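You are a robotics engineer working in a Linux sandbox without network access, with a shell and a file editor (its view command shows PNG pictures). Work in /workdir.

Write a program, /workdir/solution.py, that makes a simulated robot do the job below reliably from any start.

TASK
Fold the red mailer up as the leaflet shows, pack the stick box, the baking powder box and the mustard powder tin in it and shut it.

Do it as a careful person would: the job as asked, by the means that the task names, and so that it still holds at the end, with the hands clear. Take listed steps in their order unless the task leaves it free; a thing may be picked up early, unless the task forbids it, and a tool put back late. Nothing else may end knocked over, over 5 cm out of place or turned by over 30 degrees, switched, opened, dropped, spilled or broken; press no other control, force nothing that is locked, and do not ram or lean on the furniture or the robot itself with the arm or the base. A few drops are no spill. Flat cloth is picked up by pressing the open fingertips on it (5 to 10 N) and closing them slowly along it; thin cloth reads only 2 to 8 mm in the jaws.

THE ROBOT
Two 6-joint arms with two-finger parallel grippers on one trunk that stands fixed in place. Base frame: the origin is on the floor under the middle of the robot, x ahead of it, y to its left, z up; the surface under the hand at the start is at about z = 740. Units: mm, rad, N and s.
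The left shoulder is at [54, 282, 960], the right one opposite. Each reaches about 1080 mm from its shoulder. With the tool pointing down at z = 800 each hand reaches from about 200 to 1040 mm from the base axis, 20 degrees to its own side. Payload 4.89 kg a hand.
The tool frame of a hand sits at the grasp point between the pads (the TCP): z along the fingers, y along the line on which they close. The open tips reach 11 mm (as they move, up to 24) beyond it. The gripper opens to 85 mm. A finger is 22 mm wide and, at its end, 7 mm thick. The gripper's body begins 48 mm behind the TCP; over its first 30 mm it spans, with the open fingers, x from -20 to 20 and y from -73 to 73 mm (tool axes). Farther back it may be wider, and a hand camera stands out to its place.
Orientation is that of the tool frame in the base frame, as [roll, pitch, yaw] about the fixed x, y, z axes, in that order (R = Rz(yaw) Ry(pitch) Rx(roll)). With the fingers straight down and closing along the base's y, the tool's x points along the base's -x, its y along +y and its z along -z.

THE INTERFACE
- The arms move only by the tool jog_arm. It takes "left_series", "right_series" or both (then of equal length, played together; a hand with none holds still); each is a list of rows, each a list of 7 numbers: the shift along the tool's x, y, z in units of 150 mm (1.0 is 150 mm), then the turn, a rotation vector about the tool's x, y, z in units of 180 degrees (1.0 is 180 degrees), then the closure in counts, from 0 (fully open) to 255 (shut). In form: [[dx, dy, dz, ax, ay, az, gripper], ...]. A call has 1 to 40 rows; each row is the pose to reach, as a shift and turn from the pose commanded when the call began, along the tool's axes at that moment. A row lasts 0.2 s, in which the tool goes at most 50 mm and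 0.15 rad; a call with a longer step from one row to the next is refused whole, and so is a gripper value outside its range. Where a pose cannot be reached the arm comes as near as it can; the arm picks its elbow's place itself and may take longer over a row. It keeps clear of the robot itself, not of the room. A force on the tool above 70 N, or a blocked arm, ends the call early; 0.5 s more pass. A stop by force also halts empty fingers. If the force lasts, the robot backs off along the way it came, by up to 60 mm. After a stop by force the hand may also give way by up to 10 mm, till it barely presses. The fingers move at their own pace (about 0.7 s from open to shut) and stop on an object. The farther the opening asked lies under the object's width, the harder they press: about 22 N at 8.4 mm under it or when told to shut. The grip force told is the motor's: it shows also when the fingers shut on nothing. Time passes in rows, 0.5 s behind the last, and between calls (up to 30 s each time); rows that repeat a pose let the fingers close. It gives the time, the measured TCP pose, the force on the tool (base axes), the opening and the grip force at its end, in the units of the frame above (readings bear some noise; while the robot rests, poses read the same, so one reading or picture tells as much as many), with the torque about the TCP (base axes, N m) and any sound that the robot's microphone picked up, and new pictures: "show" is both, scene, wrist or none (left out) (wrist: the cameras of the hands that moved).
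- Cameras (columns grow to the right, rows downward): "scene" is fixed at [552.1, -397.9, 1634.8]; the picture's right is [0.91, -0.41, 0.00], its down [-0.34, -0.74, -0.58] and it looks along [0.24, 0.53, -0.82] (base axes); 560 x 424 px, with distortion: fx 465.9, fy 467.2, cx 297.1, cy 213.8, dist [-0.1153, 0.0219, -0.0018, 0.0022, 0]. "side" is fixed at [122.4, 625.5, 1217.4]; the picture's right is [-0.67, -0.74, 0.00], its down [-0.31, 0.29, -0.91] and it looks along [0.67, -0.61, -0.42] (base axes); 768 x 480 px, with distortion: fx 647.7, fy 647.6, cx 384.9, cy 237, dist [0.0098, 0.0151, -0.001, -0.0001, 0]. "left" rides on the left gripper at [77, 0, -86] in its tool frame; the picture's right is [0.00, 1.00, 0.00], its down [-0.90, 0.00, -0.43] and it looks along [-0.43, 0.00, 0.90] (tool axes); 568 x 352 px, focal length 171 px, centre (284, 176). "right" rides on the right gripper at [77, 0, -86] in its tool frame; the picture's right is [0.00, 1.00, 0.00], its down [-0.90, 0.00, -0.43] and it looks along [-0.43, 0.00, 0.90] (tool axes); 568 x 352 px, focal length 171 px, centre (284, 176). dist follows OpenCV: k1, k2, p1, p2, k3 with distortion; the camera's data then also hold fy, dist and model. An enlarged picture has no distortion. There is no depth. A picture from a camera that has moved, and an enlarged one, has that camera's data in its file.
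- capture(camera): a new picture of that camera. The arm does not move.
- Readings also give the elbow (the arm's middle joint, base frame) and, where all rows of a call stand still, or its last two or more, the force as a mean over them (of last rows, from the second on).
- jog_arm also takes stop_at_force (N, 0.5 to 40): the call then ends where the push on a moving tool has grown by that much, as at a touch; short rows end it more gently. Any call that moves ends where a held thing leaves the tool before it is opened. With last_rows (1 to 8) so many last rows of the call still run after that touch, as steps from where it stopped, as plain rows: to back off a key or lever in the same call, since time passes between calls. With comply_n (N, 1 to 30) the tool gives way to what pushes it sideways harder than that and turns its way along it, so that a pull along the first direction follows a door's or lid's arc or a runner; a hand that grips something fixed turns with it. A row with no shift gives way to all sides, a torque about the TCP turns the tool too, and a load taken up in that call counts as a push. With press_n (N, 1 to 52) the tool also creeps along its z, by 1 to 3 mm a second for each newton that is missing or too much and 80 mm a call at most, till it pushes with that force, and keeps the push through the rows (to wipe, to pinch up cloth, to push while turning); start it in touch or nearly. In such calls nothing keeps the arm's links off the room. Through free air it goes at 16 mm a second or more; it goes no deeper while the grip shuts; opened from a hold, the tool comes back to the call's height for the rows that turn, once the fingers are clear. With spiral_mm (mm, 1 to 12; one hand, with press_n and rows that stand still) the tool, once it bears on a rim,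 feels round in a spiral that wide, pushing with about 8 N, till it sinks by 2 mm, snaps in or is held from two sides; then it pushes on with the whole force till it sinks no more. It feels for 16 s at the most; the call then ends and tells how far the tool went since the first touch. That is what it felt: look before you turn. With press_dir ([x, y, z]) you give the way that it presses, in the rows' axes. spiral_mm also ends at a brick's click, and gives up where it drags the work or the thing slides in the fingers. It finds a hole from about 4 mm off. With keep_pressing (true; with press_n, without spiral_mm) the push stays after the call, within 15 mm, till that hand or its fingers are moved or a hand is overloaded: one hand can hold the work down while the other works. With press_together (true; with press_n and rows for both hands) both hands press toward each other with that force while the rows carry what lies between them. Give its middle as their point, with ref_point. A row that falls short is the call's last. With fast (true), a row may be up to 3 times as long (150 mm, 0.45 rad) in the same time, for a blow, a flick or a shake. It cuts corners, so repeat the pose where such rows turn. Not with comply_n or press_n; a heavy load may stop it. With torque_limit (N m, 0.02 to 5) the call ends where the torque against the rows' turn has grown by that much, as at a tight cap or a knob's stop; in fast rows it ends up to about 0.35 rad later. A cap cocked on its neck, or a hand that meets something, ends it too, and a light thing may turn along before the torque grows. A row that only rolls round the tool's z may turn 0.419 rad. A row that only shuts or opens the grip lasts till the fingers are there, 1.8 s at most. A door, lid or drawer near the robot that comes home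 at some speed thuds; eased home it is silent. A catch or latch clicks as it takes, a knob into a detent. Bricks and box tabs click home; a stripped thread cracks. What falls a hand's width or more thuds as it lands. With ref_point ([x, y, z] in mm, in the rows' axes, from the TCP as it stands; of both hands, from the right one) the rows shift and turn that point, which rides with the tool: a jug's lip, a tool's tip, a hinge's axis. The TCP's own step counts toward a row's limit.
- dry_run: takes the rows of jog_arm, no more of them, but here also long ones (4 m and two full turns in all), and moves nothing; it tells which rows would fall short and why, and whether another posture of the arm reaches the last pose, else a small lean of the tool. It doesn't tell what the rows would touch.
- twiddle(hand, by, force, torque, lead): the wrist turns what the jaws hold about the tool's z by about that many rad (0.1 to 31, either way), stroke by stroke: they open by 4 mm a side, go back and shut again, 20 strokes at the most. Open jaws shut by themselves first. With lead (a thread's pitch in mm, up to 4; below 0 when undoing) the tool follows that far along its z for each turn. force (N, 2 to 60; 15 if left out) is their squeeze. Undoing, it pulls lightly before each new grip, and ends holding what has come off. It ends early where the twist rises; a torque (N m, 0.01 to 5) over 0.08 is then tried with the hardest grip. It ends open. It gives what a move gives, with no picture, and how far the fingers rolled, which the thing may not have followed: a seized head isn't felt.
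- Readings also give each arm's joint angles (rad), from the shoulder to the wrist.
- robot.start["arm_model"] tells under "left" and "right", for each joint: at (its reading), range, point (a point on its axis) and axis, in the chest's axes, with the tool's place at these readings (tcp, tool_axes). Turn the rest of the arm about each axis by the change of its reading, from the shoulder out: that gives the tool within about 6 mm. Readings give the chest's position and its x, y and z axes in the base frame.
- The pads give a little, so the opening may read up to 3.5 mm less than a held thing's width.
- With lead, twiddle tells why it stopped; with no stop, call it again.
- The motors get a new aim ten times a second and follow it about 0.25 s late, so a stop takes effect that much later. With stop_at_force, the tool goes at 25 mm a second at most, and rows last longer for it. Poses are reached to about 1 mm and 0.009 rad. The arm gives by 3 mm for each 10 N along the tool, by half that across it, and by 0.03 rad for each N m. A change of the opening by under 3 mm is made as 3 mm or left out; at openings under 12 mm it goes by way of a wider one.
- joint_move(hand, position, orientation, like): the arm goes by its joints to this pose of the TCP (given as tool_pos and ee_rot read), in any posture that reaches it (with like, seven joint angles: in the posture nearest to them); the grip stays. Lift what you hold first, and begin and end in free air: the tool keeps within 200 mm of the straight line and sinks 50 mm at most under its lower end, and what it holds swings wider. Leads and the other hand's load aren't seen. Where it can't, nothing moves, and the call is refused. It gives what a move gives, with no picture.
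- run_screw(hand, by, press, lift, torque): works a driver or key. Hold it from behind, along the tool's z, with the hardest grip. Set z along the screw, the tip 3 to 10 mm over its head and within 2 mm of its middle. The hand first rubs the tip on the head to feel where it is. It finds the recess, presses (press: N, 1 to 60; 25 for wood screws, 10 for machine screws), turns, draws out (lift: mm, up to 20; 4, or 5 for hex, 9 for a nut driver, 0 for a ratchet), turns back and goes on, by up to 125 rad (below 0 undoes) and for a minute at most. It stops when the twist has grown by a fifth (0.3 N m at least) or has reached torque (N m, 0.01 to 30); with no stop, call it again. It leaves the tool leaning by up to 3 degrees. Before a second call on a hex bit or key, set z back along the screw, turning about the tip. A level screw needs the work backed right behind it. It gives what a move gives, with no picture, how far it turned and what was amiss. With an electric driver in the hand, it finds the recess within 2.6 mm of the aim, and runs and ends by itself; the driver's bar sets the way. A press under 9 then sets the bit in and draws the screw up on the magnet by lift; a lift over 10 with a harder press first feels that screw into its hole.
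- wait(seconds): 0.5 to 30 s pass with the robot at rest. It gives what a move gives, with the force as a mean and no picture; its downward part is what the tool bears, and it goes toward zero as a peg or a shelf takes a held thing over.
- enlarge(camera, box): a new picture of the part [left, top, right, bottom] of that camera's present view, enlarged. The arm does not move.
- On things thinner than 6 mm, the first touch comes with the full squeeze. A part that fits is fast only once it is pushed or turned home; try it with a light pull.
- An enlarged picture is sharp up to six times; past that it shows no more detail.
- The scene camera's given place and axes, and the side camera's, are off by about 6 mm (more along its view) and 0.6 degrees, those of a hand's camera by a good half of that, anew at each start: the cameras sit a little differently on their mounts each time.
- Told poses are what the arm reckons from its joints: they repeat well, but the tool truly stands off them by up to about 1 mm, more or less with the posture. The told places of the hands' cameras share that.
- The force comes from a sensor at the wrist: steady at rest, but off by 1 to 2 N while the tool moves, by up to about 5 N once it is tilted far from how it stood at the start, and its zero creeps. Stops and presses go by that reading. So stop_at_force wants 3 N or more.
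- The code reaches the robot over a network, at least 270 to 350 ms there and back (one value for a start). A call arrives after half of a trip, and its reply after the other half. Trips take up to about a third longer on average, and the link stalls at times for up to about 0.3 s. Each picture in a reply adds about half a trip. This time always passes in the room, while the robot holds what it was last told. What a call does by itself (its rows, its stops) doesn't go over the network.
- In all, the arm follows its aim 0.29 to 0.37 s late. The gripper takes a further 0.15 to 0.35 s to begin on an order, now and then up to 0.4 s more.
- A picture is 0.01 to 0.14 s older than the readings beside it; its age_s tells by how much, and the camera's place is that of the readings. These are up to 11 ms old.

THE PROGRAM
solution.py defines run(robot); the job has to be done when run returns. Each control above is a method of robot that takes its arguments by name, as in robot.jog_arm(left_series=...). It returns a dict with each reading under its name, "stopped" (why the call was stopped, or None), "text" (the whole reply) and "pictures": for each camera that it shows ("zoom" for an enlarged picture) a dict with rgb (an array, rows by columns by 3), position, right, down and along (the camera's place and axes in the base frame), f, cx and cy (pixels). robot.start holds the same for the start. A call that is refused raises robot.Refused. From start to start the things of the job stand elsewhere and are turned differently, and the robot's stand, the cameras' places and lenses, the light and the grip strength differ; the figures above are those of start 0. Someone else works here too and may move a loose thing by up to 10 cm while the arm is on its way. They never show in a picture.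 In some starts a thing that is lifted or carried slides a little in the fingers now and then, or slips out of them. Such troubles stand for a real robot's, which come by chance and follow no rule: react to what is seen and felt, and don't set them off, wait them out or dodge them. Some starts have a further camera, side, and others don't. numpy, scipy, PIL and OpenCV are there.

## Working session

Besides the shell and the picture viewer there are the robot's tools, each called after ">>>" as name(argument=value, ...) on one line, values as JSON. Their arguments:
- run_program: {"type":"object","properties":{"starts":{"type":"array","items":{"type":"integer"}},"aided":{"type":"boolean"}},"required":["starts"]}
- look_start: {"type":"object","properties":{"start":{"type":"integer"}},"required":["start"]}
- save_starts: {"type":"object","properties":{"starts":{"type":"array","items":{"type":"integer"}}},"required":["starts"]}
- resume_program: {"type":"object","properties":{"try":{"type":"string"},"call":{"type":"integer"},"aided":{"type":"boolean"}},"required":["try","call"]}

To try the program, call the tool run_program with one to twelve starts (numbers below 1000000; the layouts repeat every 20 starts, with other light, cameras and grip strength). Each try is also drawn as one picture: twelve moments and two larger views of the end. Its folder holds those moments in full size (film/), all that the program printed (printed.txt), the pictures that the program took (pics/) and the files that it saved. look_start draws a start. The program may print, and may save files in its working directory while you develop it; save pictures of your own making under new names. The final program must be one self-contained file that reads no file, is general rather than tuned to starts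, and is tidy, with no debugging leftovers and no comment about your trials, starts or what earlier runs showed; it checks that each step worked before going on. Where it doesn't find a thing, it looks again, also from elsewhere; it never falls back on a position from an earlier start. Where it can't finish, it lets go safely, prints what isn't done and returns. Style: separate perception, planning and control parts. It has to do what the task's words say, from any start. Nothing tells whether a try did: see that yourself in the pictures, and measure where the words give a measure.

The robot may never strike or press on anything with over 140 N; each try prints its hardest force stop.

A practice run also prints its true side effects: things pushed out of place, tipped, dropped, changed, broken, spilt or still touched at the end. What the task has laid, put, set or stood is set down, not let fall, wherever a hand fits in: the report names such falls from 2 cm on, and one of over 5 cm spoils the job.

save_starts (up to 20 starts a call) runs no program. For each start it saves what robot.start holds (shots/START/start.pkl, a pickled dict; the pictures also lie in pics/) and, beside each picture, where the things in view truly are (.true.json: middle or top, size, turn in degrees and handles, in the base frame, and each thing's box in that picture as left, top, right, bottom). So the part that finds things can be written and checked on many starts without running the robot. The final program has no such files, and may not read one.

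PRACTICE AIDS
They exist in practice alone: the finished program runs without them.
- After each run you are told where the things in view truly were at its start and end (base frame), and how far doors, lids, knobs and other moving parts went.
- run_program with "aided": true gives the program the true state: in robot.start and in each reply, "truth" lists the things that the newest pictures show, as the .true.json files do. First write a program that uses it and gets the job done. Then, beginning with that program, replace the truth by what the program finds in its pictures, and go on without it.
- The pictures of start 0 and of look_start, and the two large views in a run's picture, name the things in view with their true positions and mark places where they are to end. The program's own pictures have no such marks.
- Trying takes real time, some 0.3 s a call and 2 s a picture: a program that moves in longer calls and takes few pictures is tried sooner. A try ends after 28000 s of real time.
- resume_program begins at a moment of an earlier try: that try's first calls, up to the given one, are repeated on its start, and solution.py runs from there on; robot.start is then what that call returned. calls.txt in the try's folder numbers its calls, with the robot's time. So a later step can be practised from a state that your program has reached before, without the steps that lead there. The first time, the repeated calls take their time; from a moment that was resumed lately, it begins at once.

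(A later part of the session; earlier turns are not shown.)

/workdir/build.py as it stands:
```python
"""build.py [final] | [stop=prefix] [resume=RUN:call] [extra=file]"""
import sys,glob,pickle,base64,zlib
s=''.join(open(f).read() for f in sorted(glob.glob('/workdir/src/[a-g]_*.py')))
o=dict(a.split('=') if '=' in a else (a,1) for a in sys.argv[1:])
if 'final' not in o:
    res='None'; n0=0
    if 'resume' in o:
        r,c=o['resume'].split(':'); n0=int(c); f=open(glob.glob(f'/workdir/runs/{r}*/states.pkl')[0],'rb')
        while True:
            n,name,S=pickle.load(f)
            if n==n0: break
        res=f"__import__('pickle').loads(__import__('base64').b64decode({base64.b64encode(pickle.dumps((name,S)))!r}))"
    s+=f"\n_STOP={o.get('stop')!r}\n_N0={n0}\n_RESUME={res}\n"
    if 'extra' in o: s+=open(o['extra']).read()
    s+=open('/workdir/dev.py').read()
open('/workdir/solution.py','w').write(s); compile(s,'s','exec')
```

```bash
cd /workdir; cat src/e_planning.py
```

```text
# ======================================================================================
# Planning
# ======================================================================================
# Poses on the mailer are planned in its frame and for its right side; mirrored() gives the left side's.

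WING, FRONT_EAR, BACK_EAR, OUTER, TOP, INNER = ((name, 1) for name in ("wing", "front ear", "back ear", "outer", "top", "inner"))
WALLS_UP = {name: 90 for name in ("front", "back", FRONT_EAR, BACK_EAR, OUTER, TOP, INNER)}
DOWN = leaning(0, 0, -EX)


def sided(name, side):
    return name if isinstance(name, str) else (name[0], name[1] * side)


def fingertips_at(point, R, width=0):
    return Pose(point - tip_reach(width) * R[:, 2], R, width)


def standing(point, R, height, width=0):
    """The fingertips over a point, their lowest corner at this height."""
    return fingertips_at(vec(*point[:2], height - (tip_corners(width) @ R.T)[:, 2].min()), R, width)


def touching(name, angles, point, R, inside=False):
    """The shut fingertips against the outside of a panel, or against its inside."""
    normal = panel_axes(name, angles)[:, 2] * (1 if inside else -1)
    return fingertips_at(on_panel(name, angles, *point, CARD * inside) - normal * (tip_corners(0) @ R.T @ normal).min(), R)


def gaze(target, R, distance):
    """The pose in which the hand's camera has a target clear of the open fingers."""
    return Pose(target - R @ (distance * unit([-0.18, 0, 1]) + CAMERA_PLACE), R, MAX_OPENING)


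def lookouts(frame, side):
    """Poses from which the arm on a side of the robot (+1: left) sees the whole mailer."""
    return [gaze(frame.point((0, 50, 30)) + 40 * side * EY, leaning(lean, 180 - side * towards, heading(180 - side * camera)), distance)
            for lean, towards, camera, distance in ((32, 65, 0, 350), (42, 30, -90, 350), (25, 80, 0, 420), (30, 0, 0, 380),
                                                    (45, 60, 0, 330), (15, 45, -45, 400))]


def profile_lookouts(frame):
    """Poses low on the right, from which a lid that is ajar shows against the table."""
    return [frame.pose(gaze(vec(0, -10, 50), leaning(lean, towards, FRONT), 310)) for lean, towards in ((62, -10), (55, -25), (50, 0))]


def thing_lookouts(arm, place):
    home = np.degrees(np.arctan2(*(arm.foot - place)[1::-1]))
    return [gaze(place, leaning(lean, home + towards, heading(home + camera)), 240)
            for lean, towards, camera in ((0, 0, 0), (30, 0, 0), (30, 60, 60), (30, -60, -60), (20, 0, 90), (20, 0, -90), (45, 0, 0))]


def calibration_poses(arm, table, frame):
    """Looks at the blank with the hand leaning and turned in many ways, and from near and far."""
    side, middle = -arm.inward, frame.point((0, 60, 0))
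    poses = [gaze(middle + vec(*offset, 0), leaning(lean, 180 - side * towards, heading(180 - side * camera)), distance)
             for offset, lean, towards, camera, distance in (
                 ((0, 0), 5, 0, 90, 380), ((-40, 60 * side), 35, 0, 90, 260), ((0, 0), 30, 90, 0, 360), ((-60, 0), 0, 0, 0, 220),
                 ((0, 0), 30, 0, 0, 400), ((0, 0), 35, 0, -90, 340), ((-40, 60 * side), 10, 0, -90, 240))]
    return [pose for pose in poses if min(arm.margin(pose), room(arm.balls(pose), table)) > 10]


def around(points, by):
    return np.vstack([points + by * vec(x, y, 0) for x, y in product((1, -1), repeat=2)])


def apart(a, b):
    """How far two frames lie apart, at the size of the blank."""
    return np.linalg.norm(a.origin - b.origin) + 150 * abs(wrap(a.yaw - b.yaw))


# A flat flap is pried up by friction on its cut edge, while the other hand presses on the anchor.
Flap = namedtuple("Flap", "name edge push most rest anchor press")
FRONT_FLAP = Flap("front", (25, FRONT_END), 22, 124, 61, (15, 15), 45)
WING_FLAP = Flap(WING, (WING_END, 189), 14, 105, 54, (30, 190), 40)
INNER_FLAP = Flap(INNER, (INNER_END, -10), 13, 145, 72, (-18, 0), 40)


def flap_angles(flap, angle):
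    return {TOP: min(angle / 2, 12), INNER: angle - min(angle / 2, 12)} if flap.name == INNER else {flap.name: angle}


def flap_point(flap, radius):
    """The point of a flap that lies in line with its edge point, this far from the crease."""
    panel, edge = PANELS[flap.name], vec(*flap.edge, 0)
    return (edge + (radius - (edge - (*panel.hinge, 0)) @ panel.outward) * panel.outward)[:2]


def prying(flap, camera):
    """Ways of the upright, shut fingers: up with the flat edge; clear of it; under the raised edge and over; away."""
    outward = PANELS[flap.name].outward
    R = axes(-EZ, camera * outward)

    def beside(angle, sink, out=0):
        edge = on_panel(flap.name, flap_angles(flap, angle), *flap.edge, 0)
        return fingertips_at(edge + (11 + out) * outward - min(sink, max(edge[2] - 1.5, 0)) * EZ, R)

    up = [beside(angle, np.interp(angle, (20, 50), (0, 4))) for angle in (*range(21), *range(23, 51, 3))]
    clear = [beside(50, -3, 6), beside(25, -24, 12)]
    under = [beside(0, -2, 5)]
    under += [beside(angle, sink, -1.5) for angle, sink in ((18, 20), (26, 19), (36, 17), (50, 15), (65, 13), (80, 13))]
    aside = 18 * FRONT * (flap is INNER_FLAP)  # clear of the lid's wing
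    over = [shifted(touching(flap.name, flap_angles(flap, angle), flap_point(flap, 50), R), aside)
            for angle in np.linspace(92, flap.most, 4)]
    off = [fingertips_at(vec(*flap_point(flap, 45), height) + 11 * outward + aside, R) for height in (52, 110)]
    return up, clear, under + over, over[-2::-1] + off


def handle_grip(flap, camera):
    """The way down onto a raised flap, from above, ending where it is pinched upright."""
    outward = PANELS[flap.name].outward
    R = axes(-EZ, camera * np.cross(EZ, outward))
    height = 50 if flap is FRONT_FLAP else 46
    return [Pose(vec(*flap_point(flap, out), height + up), R, width)
            for out, up, width in ((17, 60, MAX_OPENING), (17, -14, MAX_OPENING), (6, -10, 50), (0, -4, 10))]


def room(balls, table):
    """How far these balls keep from the leaflet, which leans back from the end of the usable top."""
    return (table.back + 20 + 0.5 * (balls[:, 2] - table.level) - balls[:, 0] - balls[:, 3]).min()


def plan_prying(arms, table, frame, flaps):
    """The flap, side, hand and hand postures with the most room for prying the blank as it lies."""
    best, most = None, 0
    for (flap, side), hand, camera in product(flaps, arms, (1, -1)):
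        up, _, over, off = prying(flap, camera)
        poses = [frame.pose(mirrored(pose, side)) for pose in (up[0], over[-1], off[-1])]
        balls = np.vstack([arms[hand].balls(pose) for pose in poses])
        ease = min(room(balls, table), *map(arms[hand].margin, poses))
        if ease < 0 or not table.holds(frame.point(vec(side * flap.anchor[0], flap.anchor[1], 0)), 20):
            continue
        bent = Mailer(frame, {sided(flap.name, side): flap.most})
        for lean, towards, turn in product((35, 45), range(0, 360, 20), (90, -90)):
            holding = standing(flap.anchor, leaning(lean, towards, heading(towards + turn)), 5)
            placed, arm = frame.pose(mirrored(holding, side)), arms[other(hand)]
            margin = min(arm.margin(placed), arm.margin(withdrawn(placed, 60)))
            if margin > 0:
                others = arm.balls(placed)
                high = others[others[:, 2] > table.level + 35]
                score = min(ease, margin, room(others, table), gap(balls, others) + 10, 45,
                            20 + 3 * (bent.distance(high[:, :3]) - high[:, 3]).min())
                score *= (1.5 if flap is FRONT_FLAP else 1) * (1.1 if camera > 0 else 1) * (1.15 if lean == 35 else 1)
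                score *= 1 + min(gap(balls, others), 100) / 1000
                if score > most:
                    best, most = (flap, side, hand, camera, holding.R), score
    require(best, "no flap can be reached with both hands")
    return best


def working_frame(table):
    """Where the mailer is folded: between the arms, the lid away from the robot and short of the leaflet."""
    return Frame((min(max(590, table.front + 90), table.back - 300), 0, table.level), -np.pi / 2)


def drag_turns(mailer, goal):
    shortest = wrap(goal.yaw - mailer.frame.yaw)
    return [shortest] + [shortest - 2 * np.pi * np.sign(shortest)] * bool(abs(shortest) > 2.4)


def drag_frames(mailer, goal, table, turn, pull):
    """Frames that lead the blank to the goal, turning it about its middle and keeping it off the leaflet."""
    middle, corners = vec(0, 45, 0), mailer.frame.local(mailer.corners())
    a, b, frames = mailer.frame.point(middle), goal.point(middle), []
    for t in np.linspace(0, 1, 4 + int(abs(turn) / 0.1)):
        R = rot(EZ * (mailer.frame.yaw + t * turn))
        place = a + t * (b - a) - pull * np.sin(np.pi * t) * EX
        farthest = place[0] + ((corners - middle) @ R[0]).max()
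        place[0] -= max(0, farthest - max(table.back, mailer.corners()[:, 0].max() - 200 * t))
        frames.append(Frame(place - R @ middle, mailer.frame.yaw + t * turn))
    return frames


def plan_drag(arms, table, mailer, goal, flap, side):
    """The hand, its camera's side and the frames that take the blank farthest towards the goal by a raised flap."""
    best, most = None, 0
    for hand, camera, turn, pull in product(arms, (1, -1), drag_turns(mailer, goal), (0, 50, 100)):
        arm, way = arms[hand], [mirrored(pose, side) for pose in handle_grip(flap, camera)]
        frames, margins, spin = drag_frames(mailer, goal, table, turn, pull), [], arm.spin(mailer.frame.pose(way[-1]))
        for frame in frames:
            pose = frame.pose(way[-1])
            margin = min(arm.margin(pose), arm.margin(frame.pose(way[0])), room(arm.balls(pose), table))
            if margin < 0 or abs(arm.spin(pose) - spin) > 1 or not table.holds(frame.point(vec(0, 45, 0)), 50):
                break
            spin = arm.spin(pose)
            margins.append(margin)
        if len(margins) > 1:
            score = 1000 * len(margins) / len(frames) + min(*margins, 60) - pull / 10 - 5 * abs(turn)
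            if score > most:
                best, most = (hand, camera, frames[:len(margins)]), score
    require(best, "the blank can't be drawn to the middle")
    return best


def wing_grip(back, wing, radius=25, width=0):
    """The fingers astride the raised wing, by which the lid and the back wall are lifted."""
    angles = {"back": back, WING: wing}
    R = panel_axes(WING, angles) @ axes(-EX, FRONT)
    return fingertips_at(on_panel(WING, angles, WING_X + radius, 189, CARD / 2), R, width)


def pushing_back_wall(angle):
    keys = np.array([(20, 60, 5, 70, 190), (45, 60, 22, 70, 190), (70, 58, 32, 70, 190),
                     (90, 55, 38, 65, 185), (120, 40, 35, 40, 138), (150, 30, 25, 20, 135)])
    lean, towards, x, y = (np.interp(angle, keys[:, 0], column) for column in keys.T[1:])
    return touching("lid", {"back": angle}, (x, y), leaning(lean, towards, -EX))


def pushing_front_wall(angle):
    R = leaning(np.interp(angle, (40, 90, 150), (40, 28, 15)), -75, FRONT)
    return touching("front", {"front": angle}, (-30, -WALL_Y - np.interp(angle, (40, 90), (54, 50))), R)


def pushing_ear(ear, angle):
    y = 1 if ear == BACK_EAR else -1
    R = leaning(np.interp(angle, (60, 160), (50, 44)), np.interp(angle, (60, 160), (0, -22 if y > 0 else 10)), FRONT)
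    point = EAR_X + np.interp(angle, (20, 70), (44, 37)), y * (WALL_Y + 13)
    return touching(ear, {"front": 80, "back": 80, ear: angle}, point, R)


def side_angles(outer, total, top):
    """The side's three creases, from the outer wall's angle and the inner wall's angle to the table."""
    return {OUTER: outer, TOP: top, INNER: total - outer - top}


def inner_wall_grip(outer, total, radius=64, width=0):
    angles = side_angles(outer, total, 6)
    R = axes(-panel_axes(INNER, angles)[:, 0] + 0.35 * EY, FRONT)
    return Pose(on_panel(INNER, angles, INNER_X + radius, -14, CARD / 2), R, width)


def rolling(outer, total):
    """One finger behind the outer wall and the other on the inner wall, which it rolls over the ears."""
    angles = side_angles(outer, total, np.interp(total, (240, 270), (11, 60)))
    a, b = on_panel(OUTER, angles, OUTER_X + 52, 5, 0), on_panel(INNER, angles, INNER_X + 42, 5, 0)
    a[2] = min(a[2], b[2])
    width, lean = np.linalg.norm(b - a), min(np.arctan2(b[2] - a[2], a[0] - b[0]), np.radians(62))
    R = axes(-vec(np.sin(lean), -np.tan(np.radians(24)), np.cos(lean)), FRONT)
    return fingertips_at(a + width / 2 * vec(-np.cos(lean), 0, np.sin(lean)) - 11 * R[:, 0], R, width)


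def locking(height, width):
    """The fingers down over the doubled wall, so that the palm can press its tabs home."""
    return standing((EAR_X, 12), rolling(90, 260).R, height, 12)._replace(width=width)


def on_ears(front, back):
    """The open fingertips on both ears of a side, with the front and back wall at these angles."""
    angles = {"front": front, "back": back, FRONT_EAR: 86, BACK_EAR: 86}
    a, b = on_panel(FRONT_EAR, angles, 139, -110.5, CARD / 2), on_panel(BACK_EAR, angles, 129, 116, CARD / 2)
    return fingertips_at((a + b) / 2, leaning(14, -45, EX), min(b[1] - a[1] - 5, MAX_OPENING))


def wall_grip(width):
    return standing((EAR_X, -18), leaning(25, -90, FRONT), 46, 10)._replace(width=width)


def pushing_wing(lid, angle):
    towards = np.interp(angle, (0, 90, 170), (15, -20, -55))
    return touching(WING, {**WALLS_UP, "lid": lid, WING: angle}, (137, 185), leaning(50, towards, heading(towards - 90)))


def wing_room(angles, side):
    """How far a wing's tip keeps behind the inner wall that has to pass it."""
    return on_panel(sided(WING, side), angles, side * WING_END, 173, CARD)[1] - 54


def bending_wing(angles, angle):
    R = leaning(40, np.interp(angle, (-50, 90), (-40, -100)), FRONT)
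    return touching(WING, {**angles, WING: angle}, (135, 190), R, inside=True)


def bending_lid(angles, angle):
    return touching("lid", {**angles, "lid": angle}, (45, 205), leaning(45, -65, FRONT), inside=True)


def tuck_grip(lid, tuck, radius=62, width=0):
    angles = {**WALLS_UP, "lid": lid, "tuck": tuck}
    return Pose(on_panel("tuck", angles, 10, TUCK_Y + radius, CARD / 2), axes(-panel_axes("tuck", angles)[:, 1], EX), width)


def lowering_lid(lid, tuck, radius):
    """One fingertip on the tuck flap, this far from its crease, and the other behind the lid."""
    angles = {**WALLS_UP, "lid": lid, "tuck": tuck}
    lean = max(lid + tuck / 2 - 90, -5)
    R = leaning(lean, -90, EX)
    across, normal = np.cross(EX, R[:, 2]) * -1, -panel_axes("lid", angles)[:, 2]
    tip = on_panel("tuck", angles, 0, TUCK_Y + radius, 0)
    width = np.clip((tip - on_panel("lid", angles, 0, TUCK_Y, 0)) @ normal / (across @ normal), 30, 80)
    return fingertips_at(tip - across * (width / 2 + np.clip(0.45 * (90 - lid - tuck + lean), 0, 4.5)), R, width)


def on_wall_top():
    """The shut fingertips on a side wall's top, outside the lid's way."""
    return standing((EAR_X + 7, -30), leaning(20, 0, EX), WALL_HEIGHT)


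def raising_lid(tuck, lid):
    """The shut fingertips from the side under the tuck flap, near its crease."""
    return fingertips_at(on_panel("tuck", {**WALLS_UP, "lid": lid, "tuck": tuck}, 62, TUCK_Y + 24, 24), leaning(58, -12, FRONT))


def tucking(lid, tuck, on_tuck, on_lid):
    """The fingertips on the tuck flap and on the lid, these distances from the crease between them."""
    angles = {**WALLS_UP, "lid": lid, "tuck": tuck}
    a, b = on_panel("lid", angles, 0, TUCK_Y - on_lid, 0), on_panel("tuck", angles, 0, TUCK_Y + on_tuck, 0)
    return fingertips_at((a + b) / 2, axes(np.cross(EX, b - a), EX), np.linalg.norm(b - a))


def pressing_lid(lid, width):
    """The rear fingertip on the lid and the other in front of the box."""
    R = leaning(12, -90, EX)
    return fingertips_at(on_panel("lid", {**WALLS_UP, "lid": lid}, 0, TUCK_Y - 40, 0) - np.cross(EX, R[:, 2]) * width / 2, R, width)


# Each thing is gripped with the camera towards `turn` from its length and the wrist leaning away from the camera.
# It passes the wings `ahead` of its spot, is set down with the tool axes R where the fingers fit in, and is pushed to its place.
Packing = namedtuple("Packing", "thing turn lean ahead spot R push")
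Push = namedtuple("Push", "R width way start gap goal")  # the fingertips keep `gap` behind the thing's middle
PACKINGS = (Packing(STICK_BOX, 180, 12, 50, (5, -1), leaning(12, 0, -EX), Push(leaning(8, 90, FRONT), 50, EY, -35, 29, 34)),
            Packing(POWDER_BOX, 270, 0, 0, (5, -19), leaning(0, 0, FRONT), Push(leaning(0, 0, FRONT), 0, EX, -47, 48, 40)),
            Packing(TIN, 0, 0, 0, (-41, -19), leaning(12, 0, FRONT), None))
WORKING_SPAN = -300, 300  # across the table, where the hands work on the mailer
GRIP_HEIGHT = 3  # the fingertips stay this far over the foot of a thing
CARRYING_HEIGHT = 28
OVERHEAD = [Pose(vec(*p), leaning(0, 0, FRONT), MAX_OPENING) for p in ((0, 37, 220), (60, 0, 170), (-60, 0, 170), (0, -30, 150))]


def span_of(thing, turn):
    return thing.length if turn % 180 == 90 else thing.width


def thing_grip(thing, frame, turn, lean):
    """The fingers shut on two sides of a thing."""
    return frame.pose(standing((0, 0), leaning(lean, turn + 180, heading(turn)), GRIP_HEIGHT, span_of(thing, turn)))


def packing_grip(packing, place):
    """The fingers shut on a thing at this place in the box."""
    return standing(place, packing.R, CARD + GRIP_HEIGHT, span_of(packing.thing, packing.turn))


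def way_in(packing, side):
    """From low beside the box, over its side wall and down to just above the other things."""
    (x, y), ahead = packing.spot, packing.ahead
    steps = (200 * side, y - ahead, 25), (200 * side, y - ahead, 85), (22 * side, y - ahead, 85), (x, y, 32 + ahead), (x, y, 32)
    return [shifted(packing_grip(packing, step), step[2] * EZ) for step in steps]


def opened(grip, by=26):
    width = min(grip.width + by, MAX_OPENING)
    return withdrawn(grip, tip_reach(width) - tip_reach(grip.width), width)


def grip_ease(arm, table, mailer, others, grip):
    """The least room that a grip and the way down to it leave, in reach and to all that stands around."""
    balls, above = gripper_balls(opened(grip)), shifted(grip, 50 * EZ)
    around = [(thing_distance(thing, frame, balls[:, :3]) - balls[:, 3]).min() for thing, frame in others.items()]
    around.append((mailer.distance(balls[:, :3]) - balls[:, 3]).min())
    return min(arm.margin(grip), arm.margin(above), room(arm.balls(grip), table), 10 + 4 * min(around), 60)


def plan_packing_grip(arm, table, mailer, others, packing, frame):
    """The easiest grip from which a thing can be packed, or None."""
    turns = range(0, 360, 30) if packing.thing is TIN else (packing.turn, packing.turn + 180)
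    grips = [thing_grip(packing.thing, frame, turn, packing.lean) for turn in turns]
    grip = max(grips, key=lambda grip: grip_ease(arm, table, mailer, others, grip) - 3 * abs(arm.spin(grip)))
    return grip if grip_ease(arm, table, mailer, others, grip) > 0 else None


def working_span(mailer, goal, table):
    """From where to where across the table the blank sweeps on its way to the goal, and the hands work there."""
    ys = [Mailer(frame).corners()[:, 1] for turn in drag_turns(mailer, goal) for frame in drag_frames(mailer, goal, table, turn, 0)]
    return min(np.min(ys) - 30, WORKING_SPAN[0]), max(np.max(ys) + 30, WORKING_SPAN[1])


def intrusion(thing, frame, span):
    ys = thing_corners(thing, frame)[:, 1]
    return max(0, min(ys.max() - span[0], span[1] - ys.min()))


def plan_parking(arm, table, mailer, others, thing, frame, span):
    """The grip on a thing, a near spot outside the span that leaves room for the fingers, and the grip there."""
    grid = product(np.arange(table.front + 70, min(table.back - 60, 800), 20), np.arange(table.right + 55, table.left - 55, 10))
    spots = [Frame((x, y, table.level), 0) for x, y in grid if y * arm.inward < 0]
    spots = [spot for spot in spots if all(thing_distance(name, at, spot.origin) > thing.length / 2 + 45 for name, at in others.items())]
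    spots.sort(key=lambda spot: np.linalg.norm(spot.origin - frame.origin) + 20 * intrusion(thing, spot, span))
    turns = range(0, 360, 30 if thing is TIN else 90 if thing.length < MAX_OPENING else 180)
    for spot, lean in product(spots[:20], (0, 15, 30, 40)):
        def best(frame, turns):
            grips = {turn: thing_grip(thing, frame, turn, lean) for turn in turns}
            return max((grip_ease(arm, table, mailer, others, grip) - 3 * abs(arm.spin(grip)) - grip.width / 5, turn, grip)
                       for turn, grip in grips.items())
        ease, turn, take = best(frame, turns)
        if ease > -10 and grip_ease(arm, table, mailer, others, take) > 5:
            put = best(spot, turns if thing is TIN else (turn, turn + 180))[2]
            if grip_ease(arm, table, mailer, others, put) > 0:
                return take, spot, put
    raise Trouble(f"the {thing.name} can't be moved aside")


def pushing_thing(push, place, along, height=9):
    """The pushing fingertips in line with a thing at this place in the box, this far along the way of the push."""
    return standing(place + (along - place @ push.way) * push.way, push.R, height, push.width)


def over_the_base(frame, at, margin=0):
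    return bool(np.all(np.abs(frame.local(at.origin)[:2]) - margin < (EAR_X, WALL_Y)))


def clear_of_the_lid(thing, frame):
    """Whether a thing at this place in the mailer's frame leaves room for the wings and the tuck flap."""
    corners = thing_corners(thing, frame)
    return bool(np.all((corners > PACKING_SPACE[0]) & (corners < PACKING_SPACE[1])))
```

```bash
cd /workdir; python3 build.py final; wc -l solution.py; grep -nE "open\(|pickle|truth|_log|import " solution.py; python3 -m pyflakes solution.py 2>&1 | head; md5sum solution.py; cp solution.py final_a.py
```

```text
2011 solution.py
6:from collections import namedtuple
7:from functools import partial
8:from itertools import product
10:import cv2
11:import numpy as np
12:from scipy.spatial.transform import Rotation
python3.13: No module named pyflakes
707e46113cbda2b0a78c4ffe8fc6a202  solution.py
```

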